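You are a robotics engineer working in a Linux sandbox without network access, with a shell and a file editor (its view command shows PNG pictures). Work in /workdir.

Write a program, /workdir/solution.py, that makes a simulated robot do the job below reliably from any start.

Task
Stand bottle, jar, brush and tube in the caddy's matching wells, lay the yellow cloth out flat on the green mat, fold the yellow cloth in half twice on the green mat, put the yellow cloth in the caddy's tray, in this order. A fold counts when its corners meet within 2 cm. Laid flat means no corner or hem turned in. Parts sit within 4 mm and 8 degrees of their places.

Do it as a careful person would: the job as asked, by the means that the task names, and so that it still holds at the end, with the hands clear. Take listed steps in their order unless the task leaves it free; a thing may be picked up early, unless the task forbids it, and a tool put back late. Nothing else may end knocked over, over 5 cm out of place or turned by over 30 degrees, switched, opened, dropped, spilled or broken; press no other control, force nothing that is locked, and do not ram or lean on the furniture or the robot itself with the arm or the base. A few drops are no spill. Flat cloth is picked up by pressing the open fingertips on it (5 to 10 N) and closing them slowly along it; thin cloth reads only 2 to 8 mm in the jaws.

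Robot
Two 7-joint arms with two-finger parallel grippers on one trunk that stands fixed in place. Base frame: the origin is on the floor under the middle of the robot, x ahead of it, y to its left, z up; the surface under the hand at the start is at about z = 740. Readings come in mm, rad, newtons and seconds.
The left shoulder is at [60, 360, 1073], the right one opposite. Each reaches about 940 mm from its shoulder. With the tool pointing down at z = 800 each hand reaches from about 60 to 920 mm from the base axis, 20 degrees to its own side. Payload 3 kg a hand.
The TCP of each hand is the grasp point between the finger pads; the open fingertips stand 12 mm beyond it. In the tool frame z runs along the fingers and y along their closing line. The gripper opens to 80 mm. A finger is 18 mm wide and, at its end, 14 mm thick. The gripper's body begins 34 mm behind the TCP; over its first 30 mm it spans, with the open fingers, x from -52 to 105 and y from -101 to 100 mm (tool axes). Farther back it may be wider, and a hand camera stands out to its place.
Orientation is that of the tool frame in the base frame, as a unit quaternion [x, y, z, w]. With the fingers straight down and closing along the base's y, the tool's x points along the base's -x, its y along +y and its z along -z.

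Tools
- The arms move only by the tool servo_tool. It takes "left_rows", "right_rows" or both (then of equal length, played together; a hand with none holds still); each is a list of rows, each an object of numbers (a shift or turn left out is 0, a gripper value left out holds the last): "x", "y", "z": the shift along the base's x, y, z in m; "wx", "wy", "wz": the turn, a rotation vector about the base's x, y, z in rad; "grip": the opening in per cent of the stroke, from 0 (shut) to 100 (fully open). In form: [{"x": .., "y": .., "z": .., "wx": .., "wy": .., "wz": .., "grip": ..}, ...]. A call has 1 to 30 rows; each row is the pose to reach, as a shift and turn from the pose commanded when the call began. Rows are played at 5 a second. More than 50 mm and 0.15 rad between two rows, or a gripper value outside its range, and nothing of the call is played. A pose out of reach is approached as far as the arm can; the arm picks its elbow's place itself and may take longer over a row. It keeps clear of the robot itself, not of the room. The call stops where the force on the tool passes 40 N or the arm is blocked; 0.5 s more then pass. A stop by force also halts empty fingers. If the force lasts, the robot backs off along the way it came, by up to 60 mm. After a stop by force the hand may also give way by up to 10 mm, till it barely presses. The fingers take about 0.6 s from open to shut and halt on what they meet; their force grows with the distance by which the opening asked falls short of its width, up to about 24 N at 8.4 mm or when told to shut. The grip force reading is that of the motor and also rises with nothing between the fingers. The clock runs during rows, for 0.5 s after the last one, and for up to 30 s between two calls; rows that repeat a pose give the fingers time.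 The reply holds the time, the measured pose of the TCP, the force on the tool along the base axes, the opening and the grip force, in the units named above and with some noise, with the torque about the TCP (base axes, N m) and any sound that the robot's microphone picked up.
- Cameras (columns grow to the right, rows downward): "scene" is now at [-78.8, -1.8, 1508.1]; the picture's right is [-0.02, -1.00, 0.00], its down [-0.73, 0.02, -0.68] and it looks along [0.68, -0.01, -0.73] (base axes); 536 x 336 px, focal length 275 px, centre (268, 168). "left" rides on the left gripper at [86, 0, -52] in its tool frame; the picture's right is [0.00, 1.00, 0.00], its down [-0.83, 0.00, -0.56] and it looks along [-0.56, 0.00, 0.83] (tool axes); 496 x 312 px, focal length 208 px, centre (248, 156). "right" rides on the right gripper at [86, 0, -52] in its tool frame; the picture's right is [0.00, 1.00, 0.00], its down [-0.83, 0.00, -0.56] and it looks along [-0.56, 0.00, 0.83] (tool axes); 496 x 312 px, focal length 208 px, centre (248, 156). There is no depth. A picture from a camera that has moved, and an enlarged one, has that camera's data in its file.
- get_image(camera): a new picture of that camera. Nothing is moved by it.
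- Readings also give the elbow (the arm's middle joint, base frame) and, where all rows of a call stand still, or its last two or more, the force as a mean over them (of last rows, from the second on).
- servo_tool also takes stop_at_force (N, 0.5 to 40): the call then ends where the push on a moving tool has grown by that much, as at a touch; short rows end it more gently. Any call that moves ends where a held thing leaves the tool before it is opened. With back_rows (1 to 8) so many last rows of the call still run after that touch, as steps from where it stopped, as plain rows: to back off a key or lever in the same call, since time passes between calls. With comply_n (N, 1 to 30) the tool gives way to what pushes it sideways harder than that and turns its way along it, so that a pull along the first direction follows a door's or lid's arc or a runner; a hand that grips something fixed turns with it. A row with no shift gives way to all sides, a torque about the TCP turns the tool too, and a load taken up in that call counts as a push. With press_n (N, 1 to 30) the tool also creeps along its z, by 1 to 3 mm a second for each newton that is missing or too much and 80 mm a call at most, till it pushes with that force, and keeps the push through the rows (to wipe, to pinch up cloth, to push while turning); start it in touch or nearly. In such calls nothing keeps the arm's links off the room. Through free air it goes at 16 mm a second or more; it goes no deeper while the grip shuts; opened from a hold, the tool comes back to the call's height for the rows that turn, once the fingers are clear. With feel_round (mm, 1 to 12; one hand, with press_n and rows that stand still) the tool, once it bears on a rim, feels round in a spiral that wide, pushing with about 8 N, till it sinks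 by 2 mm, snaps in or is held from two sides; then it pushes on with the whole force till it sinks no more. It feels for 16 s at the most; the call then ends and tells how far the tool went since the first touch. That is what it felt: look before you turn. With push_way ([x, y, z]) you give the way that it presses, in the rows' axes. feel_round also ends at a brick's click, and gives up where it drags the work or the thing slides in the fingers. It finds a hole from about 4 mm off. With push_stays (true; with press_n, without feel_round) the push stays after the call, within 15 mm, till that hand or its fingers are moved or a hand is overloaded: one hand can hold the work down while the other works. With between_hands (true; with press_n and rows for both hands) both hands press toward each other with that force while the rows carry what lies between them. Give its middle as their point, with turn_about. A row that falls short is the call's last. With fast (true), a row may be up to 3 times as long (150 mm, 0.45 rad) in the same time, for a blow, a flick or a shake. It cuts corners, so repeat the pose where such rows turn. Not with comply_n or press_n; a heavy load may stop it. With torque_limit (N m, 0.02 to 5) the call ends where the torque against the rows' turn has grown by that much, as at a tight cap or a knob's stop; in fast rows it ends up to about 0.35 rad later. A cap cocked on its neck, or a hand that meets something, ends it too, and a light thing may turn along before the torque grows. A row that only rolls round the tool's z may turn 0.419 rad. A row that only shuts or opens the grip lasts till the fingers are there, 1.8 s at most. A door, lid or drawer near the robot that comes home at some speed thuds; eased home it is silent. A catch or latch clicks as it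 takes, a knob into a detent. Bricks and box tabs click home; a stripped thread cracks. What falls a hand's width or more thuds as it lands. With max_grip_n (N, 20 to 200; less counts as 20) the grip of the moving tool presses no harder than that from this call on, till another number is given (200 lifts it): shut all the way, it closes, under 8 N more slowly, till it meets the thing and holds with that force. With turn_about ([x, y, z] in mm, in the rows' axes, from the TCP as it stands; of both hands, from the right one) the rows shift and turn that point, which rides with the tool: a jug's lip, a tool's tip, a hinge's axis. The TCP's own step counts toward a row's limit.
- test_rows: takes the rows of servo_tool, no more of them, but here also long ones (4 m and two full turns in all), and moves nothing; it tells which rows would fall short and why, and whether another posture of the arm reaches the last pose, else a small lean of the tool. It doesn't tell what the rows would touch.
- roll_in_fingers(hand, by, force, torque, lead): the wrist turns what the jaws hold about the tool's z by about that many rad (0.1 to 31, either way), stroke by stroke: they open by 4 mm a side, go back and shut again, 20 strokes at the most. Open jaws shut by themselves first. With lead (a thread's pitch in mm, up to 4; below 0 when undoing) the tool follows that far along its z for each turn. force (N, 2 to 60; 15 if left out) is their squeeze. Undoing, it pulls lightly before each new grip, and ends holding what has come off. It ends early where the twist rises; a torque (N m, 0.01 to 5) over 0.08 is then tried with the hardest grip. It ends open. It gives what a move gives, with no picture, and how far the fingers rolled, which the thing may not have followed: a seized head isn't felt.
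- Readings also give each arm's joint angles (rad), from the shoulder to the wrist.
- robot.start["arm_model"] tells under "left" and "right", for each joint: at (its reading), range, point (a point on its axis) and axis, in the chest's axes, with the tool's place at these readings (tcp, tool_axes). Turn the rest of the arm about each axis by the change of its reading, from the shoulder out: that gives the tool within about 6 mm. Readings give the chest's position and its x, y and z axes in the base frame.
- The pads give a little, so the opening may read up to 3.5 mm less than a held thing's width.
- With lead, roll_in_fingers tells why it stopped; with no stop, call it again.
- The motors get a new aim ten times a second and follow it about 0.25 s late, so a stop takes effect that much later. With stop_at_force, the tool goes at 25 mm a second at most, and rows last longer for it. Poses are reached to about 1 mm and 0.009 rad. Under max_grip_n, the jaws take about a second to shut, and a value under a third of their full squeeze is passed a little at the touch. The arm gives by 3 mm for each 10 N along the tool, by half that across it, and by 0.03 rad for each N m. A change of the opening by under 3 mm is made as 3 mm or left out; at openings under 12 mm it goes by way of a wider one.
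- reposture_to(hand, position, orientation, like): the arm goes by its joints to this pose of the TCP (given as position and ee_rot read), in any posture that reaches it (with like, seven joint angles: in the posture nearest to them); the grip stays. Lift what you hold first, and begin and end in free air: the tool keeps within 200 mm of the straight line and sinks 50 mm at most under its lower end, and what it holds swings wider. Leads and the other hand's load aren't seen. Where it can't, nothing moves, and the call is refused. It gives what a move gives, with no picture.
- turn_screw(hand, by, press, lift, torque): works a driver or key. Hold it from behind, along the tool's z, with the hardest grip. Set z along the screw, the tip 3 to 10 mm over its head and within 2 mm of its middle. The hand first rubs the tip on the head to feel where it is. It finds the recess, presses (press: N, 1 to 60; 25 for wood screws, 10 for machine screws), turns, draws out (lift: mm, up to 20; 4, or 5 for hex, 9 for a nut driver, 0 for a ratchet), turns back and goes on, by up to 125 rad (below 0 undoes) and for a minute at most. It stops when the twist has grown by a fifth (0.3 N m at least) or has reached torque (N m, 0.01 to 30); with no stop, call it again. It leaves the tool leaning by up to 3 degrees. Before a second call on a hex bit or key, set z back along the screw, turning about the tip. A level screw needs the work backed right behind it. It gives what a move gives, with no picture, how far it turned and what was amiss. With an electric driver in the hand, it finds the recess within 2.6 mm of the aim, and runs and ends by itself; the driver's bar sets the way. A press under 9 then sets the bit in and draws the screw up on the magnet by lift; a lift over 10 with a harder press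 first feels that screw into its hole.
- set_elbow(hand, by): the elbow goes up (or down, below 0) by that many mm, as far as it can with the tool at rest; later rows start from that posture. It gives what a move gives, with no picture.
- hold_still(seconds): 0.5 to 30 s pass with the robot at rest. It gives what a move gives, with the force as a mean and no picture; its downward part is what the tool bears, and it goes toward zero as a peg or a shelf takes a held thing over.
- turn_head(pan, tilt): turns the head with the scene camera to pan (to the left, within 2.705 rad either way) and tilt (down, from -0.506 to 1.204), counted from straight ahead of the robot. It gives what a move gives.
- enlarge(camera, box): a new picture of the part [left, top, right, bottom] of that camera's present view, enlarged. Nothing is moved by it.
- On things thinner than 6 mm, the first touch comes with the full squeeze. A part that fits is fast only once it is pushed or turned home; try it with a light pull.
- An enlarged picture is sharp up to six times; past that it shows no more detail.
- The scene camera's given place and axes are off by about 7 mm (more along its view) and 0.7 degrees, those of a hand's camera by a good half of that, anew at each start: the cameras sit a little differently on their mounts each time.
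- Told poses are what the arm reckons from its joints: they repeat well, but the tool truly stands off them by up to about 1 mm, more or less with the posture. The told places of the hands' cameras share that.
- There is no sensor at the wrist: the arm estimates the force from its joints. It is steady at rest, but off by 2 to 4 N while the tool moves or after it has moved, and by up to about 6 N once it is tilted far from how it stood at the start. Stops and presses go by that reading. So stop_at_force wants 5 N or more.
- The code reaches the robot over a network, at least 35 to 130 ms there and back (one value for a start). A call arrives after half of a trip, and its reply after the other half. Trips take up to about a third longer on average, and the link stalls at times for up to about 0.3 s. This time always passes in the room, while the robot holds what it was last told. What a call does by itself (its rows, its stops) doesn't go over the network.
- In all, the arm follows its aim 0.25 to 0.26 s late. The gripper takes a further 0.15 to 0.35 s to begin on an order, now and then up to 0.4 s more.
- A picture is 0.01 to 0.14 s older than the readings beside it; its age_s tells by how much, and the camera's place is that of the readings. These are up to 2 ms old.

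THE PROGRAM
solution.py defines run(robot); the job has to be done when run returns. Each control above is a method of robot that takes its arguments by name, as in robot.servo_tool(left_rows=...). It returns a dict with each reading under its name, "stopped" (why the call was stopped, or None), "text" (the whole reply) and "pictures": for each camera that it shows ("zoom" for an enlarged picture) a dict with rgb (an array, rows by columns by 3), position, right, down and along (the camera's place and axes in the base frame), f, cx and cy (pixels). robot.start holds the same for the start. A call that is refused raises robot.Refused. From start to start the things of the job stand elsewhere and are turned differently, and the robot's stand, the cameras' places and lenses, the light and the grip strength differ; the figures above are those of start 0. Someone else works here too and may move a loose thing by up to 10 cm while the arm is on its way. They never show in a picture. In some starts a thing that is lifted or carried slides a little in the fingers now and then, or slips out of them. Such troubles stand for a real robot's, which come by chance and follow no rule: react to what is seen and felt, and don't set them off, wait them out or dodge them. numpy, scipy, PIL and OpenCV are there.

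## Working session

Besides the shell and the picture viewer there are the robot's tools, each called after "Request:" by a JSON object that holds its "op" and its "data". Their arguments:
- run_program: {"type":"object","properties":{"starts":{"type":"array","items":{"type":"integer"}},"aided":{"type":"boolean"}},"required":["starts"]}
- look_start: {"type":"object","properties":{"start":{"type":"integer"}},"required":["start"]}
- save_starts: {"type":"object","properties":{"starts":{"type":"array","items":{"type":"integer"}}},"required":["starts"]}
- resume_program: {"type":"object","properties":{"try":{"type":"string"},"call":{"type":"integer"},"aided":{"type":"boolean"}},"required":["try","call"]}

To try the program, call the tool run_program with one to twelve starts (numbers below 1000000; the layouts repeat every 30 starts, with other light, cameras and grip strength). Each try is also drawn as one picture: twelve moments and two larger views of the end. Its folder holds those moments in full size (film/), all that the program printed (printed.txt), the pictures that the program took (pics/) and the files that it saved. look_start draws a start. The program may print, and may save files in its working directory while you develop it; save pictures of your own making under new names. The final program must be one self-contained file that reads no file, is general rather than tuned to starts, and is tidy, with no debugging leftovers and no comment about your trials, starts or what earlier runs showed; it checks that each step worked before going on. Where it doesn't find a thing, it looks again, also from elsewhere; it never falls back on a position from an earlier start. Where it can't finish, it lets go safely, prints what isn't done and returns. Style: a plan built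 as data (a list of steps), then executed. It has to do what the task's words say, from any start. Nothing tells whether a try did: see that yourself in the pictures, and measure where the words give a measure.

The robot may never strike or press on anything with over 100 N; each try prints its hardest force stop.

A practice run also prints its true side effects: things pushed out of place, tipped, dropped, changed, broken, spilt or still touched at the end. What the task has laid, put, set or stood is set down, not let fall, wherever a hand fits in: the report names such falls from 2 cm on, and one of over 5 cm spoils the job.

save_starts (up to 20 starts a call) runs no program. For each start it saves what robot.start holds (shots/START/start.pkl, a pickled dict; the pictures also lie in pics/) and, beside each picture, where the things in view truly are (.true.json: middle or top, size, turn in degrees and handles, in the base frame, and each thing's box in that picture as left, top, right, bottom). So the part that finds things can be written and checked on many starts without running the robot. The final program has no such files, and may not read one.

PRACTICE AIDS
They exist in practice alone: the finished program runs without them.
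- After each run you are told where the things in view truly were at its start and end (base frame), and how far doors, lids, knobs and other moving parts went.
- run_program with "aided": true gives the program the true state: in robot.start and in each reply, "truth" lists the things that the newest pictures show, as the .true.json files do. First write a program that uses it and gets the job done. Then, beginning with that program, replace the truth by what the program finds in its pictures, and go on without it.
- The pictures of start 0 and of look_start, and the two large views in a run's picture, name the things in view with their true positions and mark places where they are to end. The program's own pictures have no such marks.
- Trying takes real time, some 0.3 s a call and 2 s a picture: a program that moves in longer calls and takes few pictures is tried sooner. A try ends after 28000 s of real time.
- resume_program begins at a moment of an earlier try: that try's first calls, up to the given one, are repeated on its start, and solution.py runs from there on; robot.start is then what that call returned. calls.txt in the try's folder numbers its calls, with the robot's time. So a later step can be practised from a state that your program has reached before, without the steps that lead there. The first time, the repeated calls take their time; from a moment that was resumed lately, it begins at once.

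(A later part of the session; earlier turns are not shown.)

```bash
cd /workdir && cat src/60_fold.py src/90_run.py
```

```text
# ---------------------------------------------------------------- spreading, folding and putting away the cloth

# Ways of the hands across the mat, as (v, height).
FLICK = [(-70, 300), (5, 300), (80, 300), (60, 290), (20, 170), (-30, 125), (-70, 90), (-105, 55)]
UP_OVER_THE_EDGE = [(-260, 90), (-215, 72), (-150, 50), (-45, 22)]
OVER_THE_EDGE = [(-235, 290), (-235, 110)]
ACROSS_AND_BACK = [(-215, 75), (-150, 55), (0, 70), (70, 65), (45, 90), (-10, 65), (-40, 22)]
MOST_THROWS = 5
LEAST_LACK = 8.0
BACK_DEPTH, BACK_GAP = 28.0, 10.0
INTO_THE_TRAY = [(175, 36), (145, 52), (70, 52), (10, 34), (-42, 26)]


class Folding(Holding):
    """All edges are laid towards the mat's near side, with the left hand at the caddy's end."""

    def __init__(self, bench):
        super().__init__(bench)
        self.cloth = None
        self.throws, self.last = 0, None

    def lane(self, u):
        return Frame(self.bench.mat.at(u, 0), self.bench.mat.angle)

    def survey(self):
        """Looks for the cloth from above the mat, and from further along it where it does not show whole."""
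        mat, sights = self.bench.mat, []
        self.bench.park(LEFT) if self.arms.span() > 320 else self.bench.park(*HANDS)
        for u, v in ((-130, -150), (-330, -150), (70, -120), (-130, -20), (-330, 0)):
            self.bench.travel({RIGHT: reaching(RIGHT, pose(mat.at(u, v, 330), mat.angle + np.pi / 2))})
            self.arms.unwind(RIGHT)
            with suppress(Setback):
                rough = Silhouette(self.cameras.look(RIGHT), mat.origin, 700)
                margins = rough.outline + 30 * unit(rough.outline - rough.middle)
                sights.append(Silhouette(self.cameras.look(RIGHT, margins), rough.middle, 300))
                if sights[-1].is_border.all():
                    break
        if not sights:
            raise Setback("the cloth is not in sight")
        self.cloth = max(sights, key=lambda cloth: (cloth.is_border.all(), cloth.area))
        true_cloth(mat, "survey"); shape(self)  #D
        return self.cloth

    def edge(self, outward):
        """The tips at both ends of the edge that faces that way, each for its hand."""
        outline = self.cloth.outline
        return {hand: outline[np.argmax(outline @ (outward + SIDEWAYS[hand] * across(outward)))] for hand in HANDS}

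    def is_whole(self, tips):
        """Whether the tips are the clean corners of a straight edge of full length."""
        edge = edge_between(tips)
        try:
            self.fitted_together({hand: ASTRIDE.pinch(hand, edge, tip) for hand, tip in tips.items()})
            corners = np.array([self.cloth.corner(-edge.v, SIDEWAYS[hand] * edge.u) for hand in HANDS])
        except Setback:
            return False
        line = np.linspace(*corners, 15)[2:-2]
        is_straight = self.cloth.covers(line + 24 * edge.v).all() and not self.cloth.covers(line - 26 * edge.v).any()
        if self.cloth.area > 0.85 * SIDE ** 2:
            with suppress(Setback):
                square = self.cloth.quadrilateral()
                nearest = np.argmin(np.linalg.norm(square - corners[:, None], axis=2), axis=1)
                log(" square gaps", self.cloth.gaps(square[nearest]))  #D
                if self.cloth.gaps(square[nearest]).max() > 14:
                    return False
        log(" whole", apart(*corners), self.cloth.gaps(corners), is_straight)  #D
        return is_straight and -48 < apart(*corners) - SIDE < 25 and self.cloth.gaps(corners).max() < 11

    def take_hem(self):
        """Pinches up the hem at some way from a corner, if it can where the cloth lies single."""
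        choices = self.cloth.hem_pinches() + self.cloth.inner_pinches()
        pinches = list(islice(filter(None, (self.fitted(RIGHT, pinch) for pinch in choices)), 5))
        for number, pinch in enumerate(pinches):
            for deeper in (0, 18):
                pinch = replace(pinch, point=pinch.point - deeper * pinch.outward)
                self.bench.travel({RIGHT: reaching(RIGHT, pinch.pose(80))}, {RIGHT: pinch.opening})
                if not self.pinch({RIGHT: pinch}):
                    if self.arms.width(RIGHT) < SINGLE_PLEAT[1] or number >= min(3, len(pinches) - 1):
                        return
                    self.release(RIGHT)
                    break
        raise Setback("the cloth could not be pinched up")

    def trail_lowest_corner(self):
        """Lets the cloth hang from the right hand and draws its lowest corner out on the mat."""
        start, top = self.arms.position(RIGHT), self.bench.mat.at(-270, 70, 420)
        self.held[RIGHT].lean = 0.0
        self.carry({RIGHT: [level(start, TABLE + 300), level(start, TABLE + 420)]})
        self.held[RIGHT].yaw = np.pi / 2
        self.carry({RIGHT: [top]})
        self.arms.rest(1.0)
        self.cameras.look("scene"); true_cloth(self.bench.mat, "hang")  #D
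        self.carry({RIGHT: [top - way * LEFTWARD - drop * UP for way, drop in ((0, 60), (50, 110), (170, 205), (335, 290))]})
        return top - 100 * LEFTWARD

    def trail_next_corner(self):
        """Draws the cloth away from the robot between both hands, so that a corner next to the left one trails."""
        lane = Frame(self.bench.mat.at(-276, -136) + 170 * LEFTWARD, heading(-LEFTWARD))
        self.held[LEFT].yaw, self.held[LEFT].lean = -np.pi / 2, 0.0
        self.carry({hand: [self.arms.position(hand) + rise * UP, lane.at(u, 40, 300)]
                    for hand, rise, u in ((LEFT, 150, 0), (RIGHT, 60, 250))})
        span = self.stretch(420) - 10
        self.cameras.look("scene"); true_cloth(self.bench.mat, "curtain")  #D
        self.carry({hand: [lane.at(u, v, height) for v, height in ((0, 260), (30, 200), (160, 140))]
                    for hand, u in ((LEFT, 0), (RIGHT, span))})
        self.held[LEFT].lean = 0.45
        self.carry({LEFT: [lane.at(0, 262, 48)], RIGHT: [lane.at(span, 262, 25)]})
        self.release(RIGHT)
        return lane.at(170, 90)

    def find_an_edge(self):
        """Ends with two neighbouring corners of the crumpled cloth in the hands."""
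        self.take_hem()
        self.take_tip(LEFT, self.trail_lowest_corner(), LEFTWARD)
        self.take_tip(RIGHT, self.trail_next_corner(), -AHEAD)

    def hang(self, frame):
        """Lets the cloth hang taut between the hands, and gives their distance."""
        self.swing_round(frame)
        return self.stretch(280) - 6

    def trail_side(self):
        """Draws the held edge towards the caddy, so that the side at the right hand trails along the near side."""
        mat = self.bench.mat

        def station(u, turn, span):
            return Frame(mat.at(u, -138) - span / 2 * towards(mat.angle - turn), mat.angle - turn)

        span = self.hang(station(80, 0.7, 230))
        self.arms.rest(1.0)
        self.cameras.look("scene"); true_cloth(self.bench.mat, "preside")  #D
        self.lead([(station(u, turn, span), height)
                   for u, turn, height in ((55, 0.75, 240), (-60, 1.1, 130), (-165, 1.5, 45), (-208, 1.62, 20))], span, 25)
        self.unpinch()

    def throw_flat(self, tips):
        """Takes an edge, swings the opposite one out and lets the cloth settle."""
        lane = self.lane(-125)
        self.take_edge(tips)
        span = self.hang(Frame(lane.at(0, -50), lane.angle))
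        self.flick(abreast(lane, span, FLICK))
        self.carry(abreast(lane, span, [(-122, 20)]), step=20)
        self.unpinch()

    def turn_over(self, tips):
        """Draws the cloth up over the table's edge with its other face on top, and lays the held end back on it."""
        lane = self.lane(-130)
        self.take_edge(tips)
        span = self.hang(Frame(lane.at(0, -120), lane.angle))
        self.carry(abreast(lane, span, OVER_THE_EDGE))
        self.carry(abreast(lane, span, ACROSS_AND_BACK), step=25)
        self.unpinch()

    def smooth_across(self, outward, shares):
        """Strokes the cloth out along lines that run like the edge which faces that way, wherever it is too narrow."""
        edge, cloth = edge_between(self.edge(outward)), self.cloth
        extent, steps = edge.local(cloth.outline)[:, 1].max(), np.arange(-80.0, SIDE + 80)
        for share in shares:
            line = Frame(edge.at(0, 38 + share * (extent - 76)), edge.angle)
            tracks = [steps[cloth.covers(line.at(steps, v))] for v in (-26, 0, 26)]
            left, right = np.array([track[[0, -1]] for track in tracks if len(track) > 100]).T
            lack = SIDE - (right - left).min()
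            log(" line", share, left, right, lack)  #D
            if lack > LEAST_LACK:
                for hand, here, there in ((LEFT, left, right), (RIGHT, right, left)):
                    sign = SIDEWAYS[hand]
                    start = sign * ((sign * here).min() - 60)
                    end = sign * min((sign * here).max() + lack + 4, (sign * here).min() + 60)
                    anchors = [line.at(there[1] + sign * inset, v) for v in (0, -40, -80) for inset in (35, 65, 95, 125)]
                    with suppress(Setback):
                        self.stroke(hand, line, start, end, [p for p in anchors if cloth.covers(circle(p, 15)).all()])

    def smooth(self):
        log("ACT iron")  #D
        self.bench.park(RIGHT)
        self.smooth_across(-self.bench.mat.v, (0, 0.5, 1))
        self.smooth_across(-self.bench.mat.u, (0,))

    def spread(self):
        log("ACT spread")  #D
        self.find_an_edge()
        self.trail_side()
        self.throws = 0

    def throw_near_edge(self):
        log("ACT near")  #D
        self.throw_flat(self.edge(-self.bench.mat.v))

    def throw_side(self):
        log("ACT side")  #D
        self.throw_flat(self.edge(-self.bench.mat.u))

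    def throw_turned_over(self):
        """Brings the far corners near with their other face on top, where they can be stroked out."""
        log("ACT flip")  #D
        self.turn_over(self.edge(-self.bench.mat.v))
        self.survey()
        self.bench.park(RIGHT)
        self.smooth_across(-self.bench.mat.v, (0,))
        self.survey()
        self.throw_near_edge()

    def has_far_corner_turned_in(self):
        with suppress(Setback):
            return self.cloth.gaps(self.corners(self.cloth)[2:]).max() > 13
        return True

    def next_move(self):
        """What brings the cloth nearer to lying flat, from how it lies and what was done last."""
        openness = self.cloth.area / SIDE ** 2
        if self.last in (self.throw_near_edge, self.throw_side, self.throw_turned_over) and openness > 0.7:
            return self.smooth
        if self.throws >= MOST_THROWS:
            return self.spread
        if self.last == self.smooth and openness > 0.8:
            is_stuck = self.has_far_corner_turned_in() and self.throws % 2
            return self.throw_turned_over if is_stuck else self.throw_side
        if openness > 0.4 and self.is_whole(self.edge(-self.bench.mat.v)):
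            return self.throw_near_edge
        return self.spread

    def lay_out(self):
        move, self.last = self.next_move(), None
        self.throws += 1 if move != self.smooth else 0
        move()
        self.last = move

    def corners(self, cloth):
        """The corners, from the near one at the caddy's end on, counterclockwise."""
        corners = cloth.quadrilateral()
        return np.roll(corners, -np.argmin(corners @ (self.bench.mat.u + self.bench.mat.v)), 0)

    def crease(self, grasp, quarter_turns):
        """The frame of a line that halves the cloth, and the pinches on its ends."""
        corners = np.roll(self.corners(self.cloth), quarter_turns, 0)
        ends = {LEFT: (corners[0] + corners[3]) / 2, RIGHT: (corners[1] + corners[2]) / 2}
        return edge_between(ends), {hand: grasp.pinch(hand, edge_between(ends), ends[hand]) for hand in HANDS}

    def take_crease(self, grasp, quarter_turns):
        """The crease's direction shows best from high above, and its place from near by."""
        crease, pinches = self.crease(grasp, quarter_turns)
        self.hover(pinches, 160)
        ends = {}
        for hand, pinch in pinches.items():
            cloth = self.look(hand, pinch.point, 200)
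            ends[hand] = crease.local([cloth.corner(sign * crease.v, SIDEWAYS[hand] * crease.u) for sign in (-1, 1)]).mean(0)
        offset = (ends[LEFT][1] + ends[RIGHT][1]) / 2
        aimed = {hand: grasp.pinch(hand, crease, crease.at(ends[hand][0], offset)) for hand in HANDS}
        log(" crease", ends[LEFT], ends[RIGHT], [apart(aimed[hand].point, pinches[hand].point) for hand in HANDS])  #D
        if any(apart(aimed[hand].point, pinches[hand].point) > 18 for hand in HANDS):
            raise Setback("the cloth is no longer where it lay")
        self.take_tidily(self.fitted_together(aimed), grasp.widths)

    def fold(self, grasp, quarter_turns):
        """Lifts the crease, so that the halves hang back to back, and draws them up over the table's edge together."""
        lane = self.lane(-161)
        self.throws, self.last = MOST_THROWS if quarter_turns else 0, None
        if not quarter_turns: self.pat(dict(zip(HANDS, self.corners(self.cloth))))  #D
        self.take_crease(grasp, quarter_turns)
        span = self.arms.span()
        self.carry({hand: [level(self.arms.position(hand), TABLE + 175)] for hand in HANDS}, step=20)
        self.cameras.look("scene"); true_cloth(self.bench.mat, "lifted")  #D
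        self.lead(arc(self.held_edge(), Frame(lane.at(0, UP_OVER_THE_EDGE[0][0]), lane.angle), 175), span, 15, grasp.carried)
        self.cameras.look("scene"); true_cloth(self.bench.mat, "preedge")  #D
        self.carry(abreast(lane, span, UP_OVER_THE_EDGE), step=20)
        self.cameras.look("scene"); true_cloth(self.bench.mat, "drawn")  #D
        self.wipe_off(lane.v)

    def take_back(self):
        """Holds the packet down with one finger, and sweeps its back up against it with the other."""
        def astride_back(cloth, attempt=0):
            _, _, right, left = self.corners(cloth)
            back = Frame((left + right) / 2, heading(right - left))
            depth = BACK_DEPTH + 3 * attempt
            return Pinch(back.at(0, (BACK_GAP - depth) / 2), back.v, depth + BACK_GAP, back.angle)

        def aim(hand, pinch, attempt):
            self.arms.shift([hand], -45 * towards(pinch.yaw))
            return astride_back(self.look(hand, pinch.point, 200), attempt)

        self.take({RIGHT: astride_back(self.cloth)}, 170, aim, self.scoop)

    def put_away(self):
        """Takes the packet by its back, turns it on the mat and draws it over the rim into the tray."""
        self.bench.survey_caddy()
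        self.bench.park(LEFT)
        self.take_back()
        tray, held, start = self.bench.caddy, self.held[RIGHT], self.arms.position(RIGHT)
        turn = arc(Frame(start - 50 * held.outward, held.yaw), Frame(tray.at(240, -8), tray.angle + np.pi / 2), 28)
        self.arms.move({RIGHT: [reaching(RIGHT, pose(frame.at(0, 50, height), frame.angle)) for frame, height in turn]},
                       step=15, gently=True)
        self.cameras.look("scene"); true_cloth(self.bench.mat, "turned")  #D
        held.yaw, held.lean, held.outward = turn[-1][0].angle, 0.0, -tray.u
        self.carry({RIGHT: [tray.at(u, -8, height) for u, height in INTO_THE_TRAY]}, step=15)
        self.cameras.look("scene"); true_cloth(self.bench.mat, "drawn")  #D
        self.wipe_off(-tray.u, 20)

    def expect(self, length, width, slack):
        """Looks whether the cloth lies on the mat as a rectangle of that size, and gives its corners."""
        corners = self.survey().quadrilateral()
        sides = np.sort(np.linalg.norm(corners - np.roll(corners, 1, 0), axis=1))
        if np.abs(sides - [width, width, length, length]).max() > slack:
            raise Setback(f"the sides of the cloth measure {', '.join(f'{side:.0f}' for side in sides)} mm")
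        if self.cloth.strays(corners) > slack - 2:
            raise Setback("a hem of the cloth is out of line")
        if not self.bench.is_over_mat(corners, 12):
            raise Setback("the cloth does not lie wholly on the mat")
        return corners

    def check_flat(self):
        corners = self.expect(SIDE, SIDE, 16)
        tips = np.array([self.cloth.tip(corner - self.cloth.middle) for corner in corners])
        gaps, sharpness = self.cloth.gaps(corners), self.cloth.sharpness(tips)
        log(" sharp", sharpness * 100)  #D
        if ((gaps > 15) | (sharpness < np.where(gaps > 9, 0.66, 0.645))).any():
            raise Setback("a corner of the cloth is turned in")
        if self.cloth.area < 0.97 * SIDE ** 2:
            raise Setback("the cloth lies in pleats")
        self.fitted_together(self.crease(LONG_CREASE, 0)[1])

    def check_half(self):
        self.expect(SIDE, SIDE / 2, 24)
        oracle(self, 1)  #D
        self.fitted_together(self.crease(SHORT_CREASE, 1)[1])

    def check_quarter(self):
        self.expect(SIDE / 2, SIDE / 2, 28)
        oracle(self, 2)  #D

    def check_put_away(self):
        tray = self.bench.caddy
        self.bench.park(*HANDS)
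        self.bench.travel({LEFT: pose(tray.at(0, -20, 240), tray.angle + np.pi / 2)})
        rough = Silhouette(self.cameras.look(LEFT), tray.origin, 300, height=FLOOR + 4)
        margins = rough.outline + 30 * unit(rough.outline - rough.middle)
        self.cloth = Silhouette(self.cameras.look(LEFT, margins), rough.middle, 300, height=FLOOR + 4)
        true_cloth(tray, "intray"); shape(self); oracle(self, 3)  #D
        if np.abs(tray.local(self.cloth.outline)).max() > TRAY_HALF:
            raise Setback("the cloth does not lie within the tray")


# ---------------------------------------------------------------- the plan

TIME_LIMIT = 3000.0


@dataclass
class Step:
    """Both act and check raise a Setback where something is amiss."""
    name: str
    act: Callable
    check: Callable
    tries: int
    builds_on_last: bool = False


def make_plan(bench, stowing, folding):
    return [
        Step("find the mat, the caddy and the items", bench.look_round, bench.survey_caddy, 4),
        *[Step(f"stand the {item.name} in its well", partial(stowing.stand, item), partial(stowing.check, item),
               tries=12, builds_on_last=item is not ITEMS[0]) for item in ITEMS],
        Step("find the cloth", bench.survey_mat, folding.survey, 3),
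        Step("lay the cloth out flat on the mat", folding.lay_out, folding.check_flat, 120),
        Step("fold the cloth in half", partial(folding.fold, LONG_CREASE, 0), folding.check_half, 40, builds_on_last=True),
        Step("fold the cloth in half again", partial(folding.fold, SHORT_CREASE, 1), folding.check_quarter, 40, builds_on_last=True),
        Step("put the cloth in the tray", folding.put_away, folding.check_put_away, 6, builds_on_last=True),
        Step("leave all items in their wells", stowing.restore, partial(stowing.check, ITEMS[-1]), 6),
    ]


def succeeds(robot, name, *actions):
    try:
        for action in actions:
            action()
    except (Setback, robot.Refused) as trouble:
        setback(name, trouble)  #D
        return False
    return True


def execute(robot, plan, arms, recover):
    """Works through the plan. After a setback it goes back to the last step whose result is still there."""
    index = 0
    while index < len(plan) and plan[index].tries > 0 and arms.readings["time"] < TIME_LIMIT:
        step = plan[index]
        step.tries -= 1
        if succeeds(robot, step.name, step.act):
            if succeeds(robot, step.name, step.check):
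                done(step.name, arms)  #D
                index += 1
                continue
        else:
            succeeds(robot, "let go", recover)
            if not step.builds_on_last and succeeds(robot, step.name, step.check):
                index += 1
                continue
        while plan[index].builds_on_last and not succeeds(robot, plan[index - 1].name, plan[index - 1].check):
            index -= 1
    return plan[index:]


def run(robot):
    robot = prepare(robot)  #D
    bench = Bench(robot)
    stowing, folding = Stowing(bench), Folding(bench)
    plan = make_plan(bench, stowing, folding)
    plan = trimmed(plan, bench, folding)  #D
    left_over = execute(robot, plan, bench.arms, folding.let_go)
    succeeds(robot, "let go", folding.let_go)
    left_over = left_over[:1]  #D
    print("Not done: " + "; ".join(step.name for step in left_over) if left_over else "All is done.")
```

```bash
cd /workdir && cat src/40_shape.py src/50_hold.py
```

```text
# ---------------------------------------------------------------- the cloth's outline

SIDE = 292.0
HEM_INSET = 4.0
SIDEWAYS = {LEFT: -1.0, RIGHT: 1.0}


def across(direction):
    return np.cross(UP, direction)


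@dataclass
class Pinch:
    """Where the jaws close on the cloth, the way out of it from there, and how the hand stands for that."""
    point: np.ndarray
    outward: np.ndarray
    opening: float
    yaw: float
    lean: float = 0.0

    def pose(self, height, point=None):
        return pose(level(self.point if point is None else point, TABLE + height), self.yaw, self.lean, self.yaw)


@dataclass(frozen=True)
class Grasp:
    """How both hands take the corners of an edge. The slant turns their pleats from along the edge out of it."""
    slant: float
    inset: float        # from the sides
    depths: tuple       # from the edge, of the left and the right hand
    opening: float
    leans: tuple        # of the left and the right hand, apart
    more_lean: tuple = (0.0, 0.0)
    widths: tuple = (0.7, 5.5)  # that the jaws read on a tidy pleat

    @property
    def carried(self):
        """The grasp as it is while the hands turn about each other."""
        return replace(self, leans=np.add(self.leans, self.more_lean))

    def pinch(self, hand, edge, corner, deeper=0.0):
        """The edge is a frame with u from the left corner to the right one. The hand's camera stands outside."""
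        sideways, index = SIDEWAYS[hand] * edge.u, HANDS.index(hand)
        outward = np.sin(self.slant) * sideways - np.cos(self.slant) * edge.v
        yaw = heading(np.sin(self.slant) * edge.v - np.cos(self.slant) * sideways)
        point = corner - (self.inset + deeper * np.tan(self.slant)) * sideways + (self.depths[index] + deeper) * edge.v
        return Pinch(point, outward, self.opening + deeper, yaw, self.leans[index])


class Silhouette:
    """The yellow cloth as one picture shows it, redrawn on the table."""

    def __init__(self, view, near, half=520, cell=1.0, height=2.0):
        self.grid, self.height = Grid(Frame(near, 0.0), half, cell), height
        points = self.grid.points(height)
        red, blue = view.tones[..., 1], view.tones[..., 2]
        yellow = view.sample(np.where(red < 0.55, red - blue, 0) * (1 - view.hidden), points) > 0.6
        self.mask = ndimage.binary_fill_holes(largest_patch(ndimage.binary_opening(yellow, np.ones((3, 3)))))
        self.area = self.mask.sum() * cell ** 2
        if self.area < 400:
            raise Setback("the cloth is not in sight")
        contours, _ = cv2.findContours(self.mask.astype(np.uint8), cv2.RETR_EXTERNAL, cv2.CHAIN_APPROX_NONE)
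        cells = max(contours, key=len)[:, 0]
        self.outline = self.grid.place(cells, height)
        self.is_border = ndimage.binary_erosion(view.shows(points), iterations=4)[cells[:, 1], cells[:, 0]]
        self.inside = points[self.mask]
        self.middle = self.inside.mean(0)

    def covers(self, points):
        cells = (self.grid.frame.local(points) - self.grid.steps[0]) / self.grid.cell
        return ndimage.map_coordinates(self.mask, [cells[..., 1], cells[..., 0]], order=0)

    def tip(self, direction):
        """The point of the outline that lies farthest that way."""
        index = np.argmax(self.outline @ direction)
        if not self.is_border[index]:
            raise Setback("the end of the cloth is out of sight")
        return self.outline[index]

    def corner(self, outward, sideways):
        """Where the two edges that face these ways meet, from their last centimetres."""
        tip = self.tip(outward + sideways)
        along, aside = (self.outline - tip) @ outward, (self.outline - tip) @ sideways
        front = along[(aside < -6) & (aside > -36) & (along > -25) & self.is_border]
        side = aside[(along < -6) & (along > -36) & (aside > -25) & self.is_border]
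        if min(len(front), len(side)) < 5:
            raise Setback("a corner of the cloth is out of shape")
        return tip + np.percentile(front, 60) * outward + np.percentile(side, 60) * sideways

    def sharpness(self, points):
        """How much of the ground around each point is bare: a half on an edge, three quarters on a corner."""
        disc = np.vstack([circle(np.zeros(3), radius) for radius in (8, 16, 24, 32)])
        return 1 - self.covers(points[:, None] + disc).mean(1)

    def hem_pinches(self, opening=42.0, offset=66.0):
        """Pinches on the outline, some way clockwise from its tips; first those by sharp tips near the right arm."""
        sharpness = ndimage.gaussian_filter1d(self.sharpness(self.outline), 2, mode="wrap")
        peaks = sharpness == ndimage.maximum_filter1d(sharpness, int(60 / self.grid.cell), mode="wrap")
        ranked = []
        for index in np.flatnonzero(peaks):
            onward = np.roll(self.outline, -index, 0)
            stretch = onward[:1 + np.argmax(np.linalg.norm(onward - self.outline[index], axis=1) > offset)]
            ring = circle(stretch[-1], 22)
            if len(stretch) > 20 and 0.2 < self.covers(ring).mean() < 0.8:
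                outward = unit(stretch[-1] - ring[self.covers(ring)].mean(0))
                bend = np.abs((stretch - stretch[0]) @ across(unit(stretch[-1] - stretch[0]))).max()
                pinch = Pinch(stretch[-1] - HEM_INSET * outward, outward, opening, heading(outward) % np.pi - np.pi / 2)
                ranked.append((sharpness[index] - bend / 150 - apart(pinch.point, SHOULDER[RIGHT]) / 1500, pinch))
        return [pinch for _, pinch in sorted(ranked, key=lambda entry: -entry[0])]

    def inner_pinches(self, opening=42.0):
        """Pinches well within the outline, in all directions; first those near the right arm."""
        depth = ndimage.distance_transform_edt(self.mask)[self.mask] * self.grid.cell
        points = self.inside[depth > min(25, depth.max() - 5)]
        points = points[np.argsort(np.linalg.norm(points - SHOULDER[RIGHT], axis=1))[::len(points) // 6 + 1]]
        return [Pinch(point, across(towards(yaw)), opening, yaw)
                for point in points for yaw in bearing(RIGHT, point) + np.array([0.0, 0.8, -0.8, 1.6])]

    def corner_pinch(self, tip, opening, overlap):
        """A pinch astride the tip, as near to it as each finger finds so much cloth to stand on."""
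        outward = unit(tip - self.inside[np.linalg.norm(self.inside - tip, axis=1) < 55].mean(0))
        sideways = np.arange(-45.0, 46.0)
        for depth in np.arange(20, opening / 2 + overlap + 16):
            chord = sideways[self.covers(tip - depth * outward + sideways[:, None] * across(outward))]
            if len(chord) >= opening + 2 * overlap:
                break
        middle = np.clip(chord.mean(), -8, 8) if len(chord) else 0.0
        return Pinch(tip - depth * outward + middle * across(outward), outward, opening, heading(-outward))

    def quadrilateral(self):
        """The corners, counterclockwise, in which four straight lines along the outline meet."""
        outline = self.outline[:, :2]
        corners = cv2.boxPoints(cv2.minAreaRect(outline.astype(np.float32))).astype(float)
        corners = corners[np.argsort([heading(corner - self.middle[:2]) for corner in corners])]
        for reach in (30, 10):
            lines = []
            for a, b in zip(corners, np.roll(corners, -1, 0)):
                along, off = turned(outline - a, -heading(b - a)).T
                near = outline[(np.abs(along / apart(a, b) - 0.5) < 0.36) & (np.abs(off) < reach)]
                if len(near) < 20:
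                    raise Setback("the cloth has no four straight edges")
                dx, dy, x, y = cv2.fitLine(near.astype(np.float32), cv2.DIST_HUBER, 0, 0.01, 0.01).ravel()
                lines.append(np.cross([x, y, 1], [x + dx, y + dy, 1]))
            meetings = np.cross(np.roll(lines, 1, 0), lines)
            corners = meetings[:, :2] / meetings[:, 2:]
        return np.c_[corners, np.full(4, TABLE + self.height)]

    def strays(self, corners):
        """How far the outline strays from the quadrilateral."""
        polygon = corners[:, :2].astype(np.float32)
        return max(abs(cv2.pointPolygonTest(polygon, (float(x), float(y)), True)) for x, y, _ in self.outline[::3])

    def gaps(self, corners):
        """How far the outline stays from each corner."""
        return np.linalg.norm(self.outline - corners[:, None], axis=2).min(1)


# ---------------------------------------------------------------- holding the cloth

AHEAD, LEFTWARD = towards(0.0), towards(np.pi / 2)
SINGLE_PLEAT, DOUBLE_PLEAT = (0.7, 2.8), (2.8, 5.5)
STROKE_PRESS, STROKE_LIFT, STROKE_OPENING, ANCHOR_SINK = 6.0, 0.5, 44.0, 4.0
ASTRIDE = Grasp(np.pi / 4, 21.5, (21.5, 21.5), 40.0, (0.12, 0.12))
CURTAIN = replace(ASTRIDE, slant=0.58)
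LONG_CREASE = Grasp(0.0, 16.0, (-3.5, 1.0), 50.0, (0.0, 0.0))
SHORT_CREASE = Grasp(0.0, 13.0, (-3.0, -3.0), 79.0, (0.1, 0.36), (0.12, 0.05), widths=DOUBLE_PLEAT)
PAT = Grasp(np.pi / 4, 3.0, (3.0, 3.0), 0.0, (0.12, 0.12))


def edge_between(corners):
    return Frame(corners[LEFT], heading(corners[RIGHT] - corners[LEFT]))


def abreast(frame, span, profile):
    """Ways for both hands, on either side of the frame's origin, through (v, height) pairs."""
    return {hand: [frame.at(SIDEWAYS[hand] * span / 2, v, height) for v, height in profile] for hand in HANDS}


def arc(start, end, height):
    """Stations from one frame to another."""
    turn = wrapped(end.angle - start.angle)
    return [(Frame(start.origin + t * (end.origin - start.origin), start.angle + t * turn), height)
            for t in np.linspace(0, 1, 7)]


class Holding:
    """Pinches the cloth up from the table, carries it and lets it go."""

    def __init__(self, bench):
        self.bench, self.arms, self.cameras = bench, bench.arms, bench.cameras
        self.held = {}

    def look(self, hand, near, half, cell=1.0):
        view = self.cameras.look(hand)
        true_cloth(self.bench.mat, sys._getframe(1).f_code.co_name.strip("<>"))  #D
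        return Silhouette(view, near, half, cell)

    def fitted(self, hand, pinch, beside=None, origin=None):
        """The pinch, turned and leant as little as it takes to get there from the origin, clear of all; or None."""
        changes = [(askew, lean) for askew in (0.0, 0.25, -0.25, 0.5, -0.5)
                   for lean in (pinch.lean, 0.0, 0.12, -0.12, 0.24, -0.24, 0.33, -0.36, -0.5)]
        way = [pinch.point] if origin is None else np.linspace(pinch.point, origin, 6)
        for askew, lean in sorted(changes, key=lambda change: 1.5 * abs(change[0]) + abs(change[1] - pinch.lean)):
            for yaw in yaw_choices(hand, pinch.point, pinch.yaw + askew):
                choice = replace(pinch, yaw=yaw, lean=lean)
                if all(self._is_feasible(hand, replace(choice, point=point), beside) for point in way):
                    return choice
        return None

    def _is_feasible(self, hand, pinch, beside):
        body, fingers = hand_points(pinch.pose(14), pinch.opening)
        return (within_reach(hand, pinch.pose(14), 4) and self.bench.room(np.vstack([body, fingers])) > 8
                and self.bench.mat.local(pinch.point)[1] > -self.bench.mat_half[1]
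                and (beside is None or min(gap_between({hand: pinch.pose(h), OTHER[hand]: beside}) for h in (14, 62)) > 12))

    def pinch(self, pinches, press=10.0):
        """Presses the open fingertips on the cloth and closes them along it. Gives the hands that caught nothing."""
        self._press(pinches, press)
        return self._shut(pinches, press)

    def scoop(self, pinches, press=6.0):
        """The same, but the inner finger stays where it is, and the outer one comes to it."""
        self._press(pinches, press)
        self._slide_outer_fingers(pinches, lambda p: np.linspace(p.opening, 12, 8), press)
        self.cameras.look("scene"); true_cloth(self.bench.mat, "scooped")  #D
        return self._shut(pinches, press)

    def _slide_outer_fingers(self, pinches, widths, press):
        rows = {hand: [dict(zip("xyz", map(float, (width - self.arms.width(hand)) / 2000 * p.outward)),
                            grip=float(100 * width / STROKE)) for width in widths(p)] for hand, p in pinches.items()}
        self.arms.play(rows, press_n=press)

    def _press(self, pinches, press):
        openings = {hand: p.opening for hand, p in pinches.items()}
        self.arms.move({hand: p.pose(42) for hand, p in pinches.items()}, step=20, opening=openings)
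        self.arms.move({hand: p.pose(22) for hand, p in pinches.items()}, step=5, stop_at_force=15, may_stop=True)
        self.arms.jaws({hand: [opening] * 6 for hand, opening in openings.items()}, press_n=press)

    def _shut(self, pinches, press):
        zs = [self.arms.height(hand) for hand in pinches]  #D
        self.arms.jaws({hand: [0, 0] for hand in pinches}, press_n=press, max_grip_n=20)
        self.arms.shift(pinches, 10 * UP, step=5, may_stop=True)
        self.arms.jaws({hand: [0, 0] for hand in pinches}, max_grip_n=200)
        self.cameras.look("scene"); true_cloth(self.bench.mat, "pinched")  #D
        for z, (hand, p) in zip(zs, pinches.items()): log(" pinch", hand, self.arms.readings["time"], self.bench.mat.local(p.point), p.opening, "lean", p.lean, "z", z, "w", self.arms.width(hand), self.arms.squeeze(hand), "OK" if self.arms.holds(hand) else "MISS")  #D
        self.held.update({hand: p for hand, p in pinches.items() if self.arms.holds(hand)})
        return [hand for hand in pinches if hand not in self.held]

    def stroke(self, hand, line, start, end, anchors):
        """One hand holds the cloth down at one of the anchors, while the other strokes along a frame's u."""
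        outward = SIDEWAYS[hand] * line.u
        ends = (Pinch(line.at(u, 0), line.v, STROKE_OPENING, heading(-outward)) for u in np.linspace(end, start, 12)[:6])
        last = next(filter(None, (self.fitted(hand, pinch, origin=line.at(start, 0)) for pinch in ends)), None)
        if last is None:
            log(" no stroke", hand)  #D
            return
        first = replace(last, point=line.at(start, 0))
        anchor = self._anchor(OTHER[hand], anchors, heading(outward), first.pose(22))
        log(" stroke", hand, self.bench.mat.local(first.point), self.bench.mat.local(last.point), round(abs(end - start)), round(first.lean, 2), anchor is not None and self.bench.mat.local(anchor), anchor is not None and anchor[3:5] * 10)  #D
        if anchor is None:
            return
        poses, openings = {hand: first.pose(22), OTHER[hand]: anchor}, {hand: STROKE_OPENING, OTHER[hand]: 0}
        self.bench.travel({h: shifted(p, 25 * UP) for h, p in poses.items()}, openings)
        self.arms.move(poses, step=8, stop_at_force=15, may_stop=True)
        self.arms.jaws({h: [opening] * 6 for h, opening in openings.items()}, press_n=STROKE_PRESS)
        self.arms.shift([OTHER[hand]], -ANCHOR_SINK * UP, may_stop=True)
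        self.arms.shift([hand], last.point - first.point + STROKE_LIFT * UP, step=8, stop_at_force=22, may_stop=True)
        log("  stroked", *[(self.bench.mat.local(self.arms.position(h)).round().tolist(), round(float(self.arms.height(h)), 1), self.arms.force(h).tolist()) for h in poses])  #D
        self.arms.shift(HANDS, 40 * UP, step=20)
        self.cameras.look("scene"); true_cloth(self.bench.mat, "stroked")  #D

    def _anchor(self, hand, points, yaw, beside):
        """The pose of a hand whose shut fingers hold down one of the points, clear of the other hand; or None."""
        for point, lean, turn in product(points, (0.2, 0.36), (0.0, 0.4, -0.4)):
            for choice in yaw_choices(hand, point, yaw + turn):
                with suppress(Setback):
                    p = reaching(hand, pose(level(point, TABLE + 22), choice, lean, yaw))
                    if (np.hypot(*p[3:5]) < 0.55 and gap_between({hand: p, OTHER[hand]: beside}) > 12
                            and self.bench.room(np.vstack(hand_points(shifted(p, -8 * UP), 0))) > 8):
                        return p
        return None

    def take_tip(self, hand, near, direction):
        """Pinches astride the tip that points that way, further in after each miss."""
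        pinch = Pinch(near, direction, STROKE, heading(-direction))
        for attempt in range(3):
            for height, half in ((150, 200), (70, 90))[min(attempt, 1):]:
                self.bench.travel({hand: reaching(hand, pinch.pose(height))})
                cloth = self.look(hand, pinch.point, half)
                pinch = cloth.corner_pinch(cloth.tip(direction), 40 + 6 * attempt, 10 + 3 * attempt)
                log(" tip", self.bench.mat.local(pinch.point), round(np.degrees(heading(pinch.outward))), round(apart(pinch.point, self.arms.position(OTHER[hand]))))  #D
                pinch = self.fitted(hand, pinch, beside=self.arms.pose(OTHER[hand]))
                if pinch is None:
                    raise Setback("a tip of the cloth lies out of reach")
            if not self.pinch({hand: pinch}):
                return
        raise Setback("a tip of the cloth could not be pinched up")

    def fitted_together(self, pinches):
        pinches = dict(pinches)
        for hand in pinches:
            beside = pinches[OTHER[hand]].pose(14) if OTHER[hand] in pinches else self.arms.pose(OTHER[hand])
            pinches[hand] = self.fitted(hand, pinches[hand], beside)
            if pinches[hand] is None:
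                raise Setback("the cloth lies out of reach")
        return pinches

    def hover(self, pinches, height):
        hovering = {hand: reaching(hand, p.pose(height)) for hand, p in self.fitted_together(pinches).items()}
        self.bench.travel(hovering, dict.fromkeys(pinches, 60))

    def take(self, pinches, height, aim, pinch=None):
        """Hovers over the pinches, aims each anew from its picture and pinches; again after a miss."""
        for attempt in range(4):
            self.hover(pinches, height)
            aimed = {hand: aim(hand, p, attempt) for hand, p in pinches.items()}
            if any(apart(aimed[hand].point, pinches[hand].point) > 35 for hand in aimed):
                raise Setback("the cloth is no longer where it lay")
            pinches = {hand: aimed[hand] for hand in (pinch or self.pinch)(self.fitted_together(aimed))}
            if not pinches:
                return
        raise Setback("the cloth could not be pinched up")

    def take_tidily(self, pinches, widths):
        """Pinches with both hands; smooths the pleats out again unless both have such a width."""
        if self.pinch(pinches) or not all(widths[0] < self.arms.width(hand) < widths[1] for hand in pinches):
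            log("ACT untidy")  #D
            self.held = {}
            self.arms.jaws({hand: [0] * 6 for hand in pinches}, press_n=STROKE_PRESS)
            self.arms.jaws({hand: np.linspace(13, min(p.opening + 4, STROKE), 10) for hand, p in pinches.items()},
                           press_n=STROKE_PRESS)
            self.arms.shift(pinches, 45 * UP, step=15)
            raise Setback("the cloth did not come up in a tidy pleat")

    def pat(self, corners):
        """Presses both corners of an edge flat."""
        edge = edge_between(corners)
        pinches = self.fitted_together({hand: PAT.pinch(hand, edge, corner) for hand, corner in corners.items()})
        self.bench.travel({hand: p.pose(50) for hand, p in pinches.items()}, dict.fromkeys(pinches, 0))
        self._press(pinches, 10.0)
        self.arms.shift(pinches, 40 * UP, step=20)
        self.cameras.look("scene"); true_cloth(self.bench.mat, "patted")  #D

    def take_edge(self, corners):
        """Pinches astride both corners of an edge."""
        edge = edge_between(corners)

        def aim(hand, pinch, attempt):
            corner = self.look(hand, pinch.point + 30 * pinch.outward, 70, 0.5).corner(-edge.v, SIDEWAYS[hand] * edge.u)
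            return ASTRIDE.pinch(hand, edge, corner, 3 * attempt)

        self.take({hand: ASTRIDE.pinch(hand, edge, corner) for hand, corner in corners.items()}, 62, aim)

    def holding_pose(self, hand, point):
        return reaching(hand, self.held[hand].pose(point[2] - TABLE, point))

    def carry(self, ways, step=40.0):
        """Leads the holding hands through points."""
        self.arms.move({hand: [self.holding_pose(hand, point) for point in way] for hand, way in ways.items()},
                       step=step, gently=True)
        self.check_hold()

    def check_hold(self):
        if not all(self.arms.holds(hand) for hand in self.held):
            raise Setback("the cloth slipped out of the fingers")

    def lead(self, stations, span, step=35.0, grasp=CURTAIN):
        """Leads the edge that both hands hold through stations: each a frame at the edge's middle and a height."""
        paths = {hand: [] for hand in HANDS}
        for edge, height in stations:
            for hand, (point,) in abreast(edge, span, [(0, height)]).items():
                held, aim = self.held[hand], grasp.pinch(hand, edge, point)
                held.yaw, held.lean, held.outward = held.yaw + wrapped(aim.yaw - held.yaw), aim.lean, aim.outward
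                paths[hand].append(self.holding_pose(hand, point))
        self.arms.move(paths, step=step, gently=True)
        self.check_hold()

    def held_edge(self):
        """The frame at the middle between the hands."""
        ends = {hand: self.arms.position(hand) for hand in HANDS}
        return Frame((ends[LEFT] + ends[RIGHT]) / 2, edge_between(ends).angle)

    def swing_round(self, frame):
        """Lifts the edge that both hands hold and swings it round till it lies along the frame's u."""
        edge = self.held_edge()
        self.lead(arc(Frame(edge.at(0, 50), edge.angle), frame, 300), np.clip(self.arms.span(), 185, 220))

    def stretch(self, most):
        """Draws the right hand away from the left till the cloth is taut, and gives their distance."""
        away = unit(level(self.arms.position(RIGHT) - self.arms.position(LEFT), 0))
        farthest = reaching(RIGHT, shifted(self.arms.pose(RIGHT), (most - self.arms.span()) * away))
        self.arms.move({RIGHT: farthest}, step=5, stop_at_force=6, may_stop=True)
        log(" stretch", self.arms.readings["time"], self.arms.span())  #D
        self.check_hold()
        return self.arms.span()

    def flick(self, ways):
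        """Goes through the points row by row, quickly and without turning the hands, so that the cloth swings."""
        samples = {}
        for hand, way in ways.items():
            farthest = max(way, key=lambda point: apart(point, SHOULDER[hand]))
            samples[hand] = [np.r_[point, self.holding_pose(hand, farthest)[3:]] for point in way]
        self.arms.move({hand: poses[0] for hand, poses in samples.items()}, step=25, gently=True)
        self.arms.rest(2.0)
        self.cameras.look("scene"); true_cloth(self.bench.mat, "preflick"); swing_test(self, samples)  #D
        self.arms.follow(samples, fast=True)
        self.check_hold()

    def unpinch(self, hands=HANDS, press=6.0):
        """Sets the fingertips down and spreads the pleats out flat again, outwards, as the jaws open."""
        pinches = {hand: self.held.pop(hand) for hand in hands}
        self.arms.jaws({hand: [0] * 6 for hand in hands}, press_n=press)
        self._slide_outer_fingers(pinches, lambda p: np.linspace(13, min(p.opening + 4, STROKE), 8), press)
        self.arms.shift(hands, 45 * UP, step=15)

    def wipe_off(self, direction, widest=40):
        """Opens the jaws and goes on, so that the rear finger lays the pleat over."""
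        for way, rise, opening in ((6, 0, 16), (12, 2, widest), (4 + widest / 2, 8, widest)):
            ends = {hand: self.arms.position(hand) + way * direction + rise * UP for hand in self.held}
            self.arms.move({hand: self.holding_pose(hand, end) for hand, end in ends.items()},
                           step=8, opening=dict.fromkeys(ends, opening))
        self.arms.shift(self.held, 45 * UP, step=15)
        self.held = {}

    def release(self, *hands):
        self.arms.jaws(dict.fromkeys(hands, 24))
        self.held = {hand: pinch for hand, pinch in self.held.items() if hand not in hands}

    def let_go(self):
        """Puts down on the mat what the hands still hold, and takes them aside."""
        self.held = {hand: pinch for hand, pinch in self.held.items() if self.arms.holds(hand)}
        if self.held and not all(self._is_low_over_mat(hand) for hand in self.held):
            self._bring_over_mat(RIGHT if RIGHT in self.held else LEFT)
        if self.held:
            hands = list(self.held)
            with suppress(Setback):
                self.arms.shift(hands, (min(map(self.arms.height, hands)) - 30) * -UP, step=5, stop_at_force=10)
            self.release(*hands)
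            self._rise(hands)
        self.bench.park(*HANDS)

    def _rise(self, hands):
        """Goes straight up, so that cloth which clings to a finger falls back where it lay."""
        with suppress(Setback):
            self.arms.move({hand: reaching(hand, shifted(self.arms.pose(hand), 330 * UP)) for hand in hands}, dwell=4)

    def _is_low_over_mat(self, hand):
        return self.arms.height(hand) < 70 and self.bench.is_over_mat(self.arms.position(hand))

    def _bring_over_mat(self, hand):
        mat = self.bench.mat
        if OTHER[hand] in self.held:
            self.release(OTHER[hand])
        with suppress(Setback):
            self.bench.park(OTHER[hand])
        for attempt in range(3):
            with suppress(Setback):
                self.held[hand].lean = 0.0
                self.carry({hand: [level(self.arms.position(hand), TABLE + 380 - 60 * attempt), mat.at(-130, 50, 330)]})
                self.carry({hand: [mat.at(-150, 10, 200), mat.at(-190, -90, 50)]})
            if self._is_low_over_mat(hand) or not self.arms.holds(hand):
                return
```

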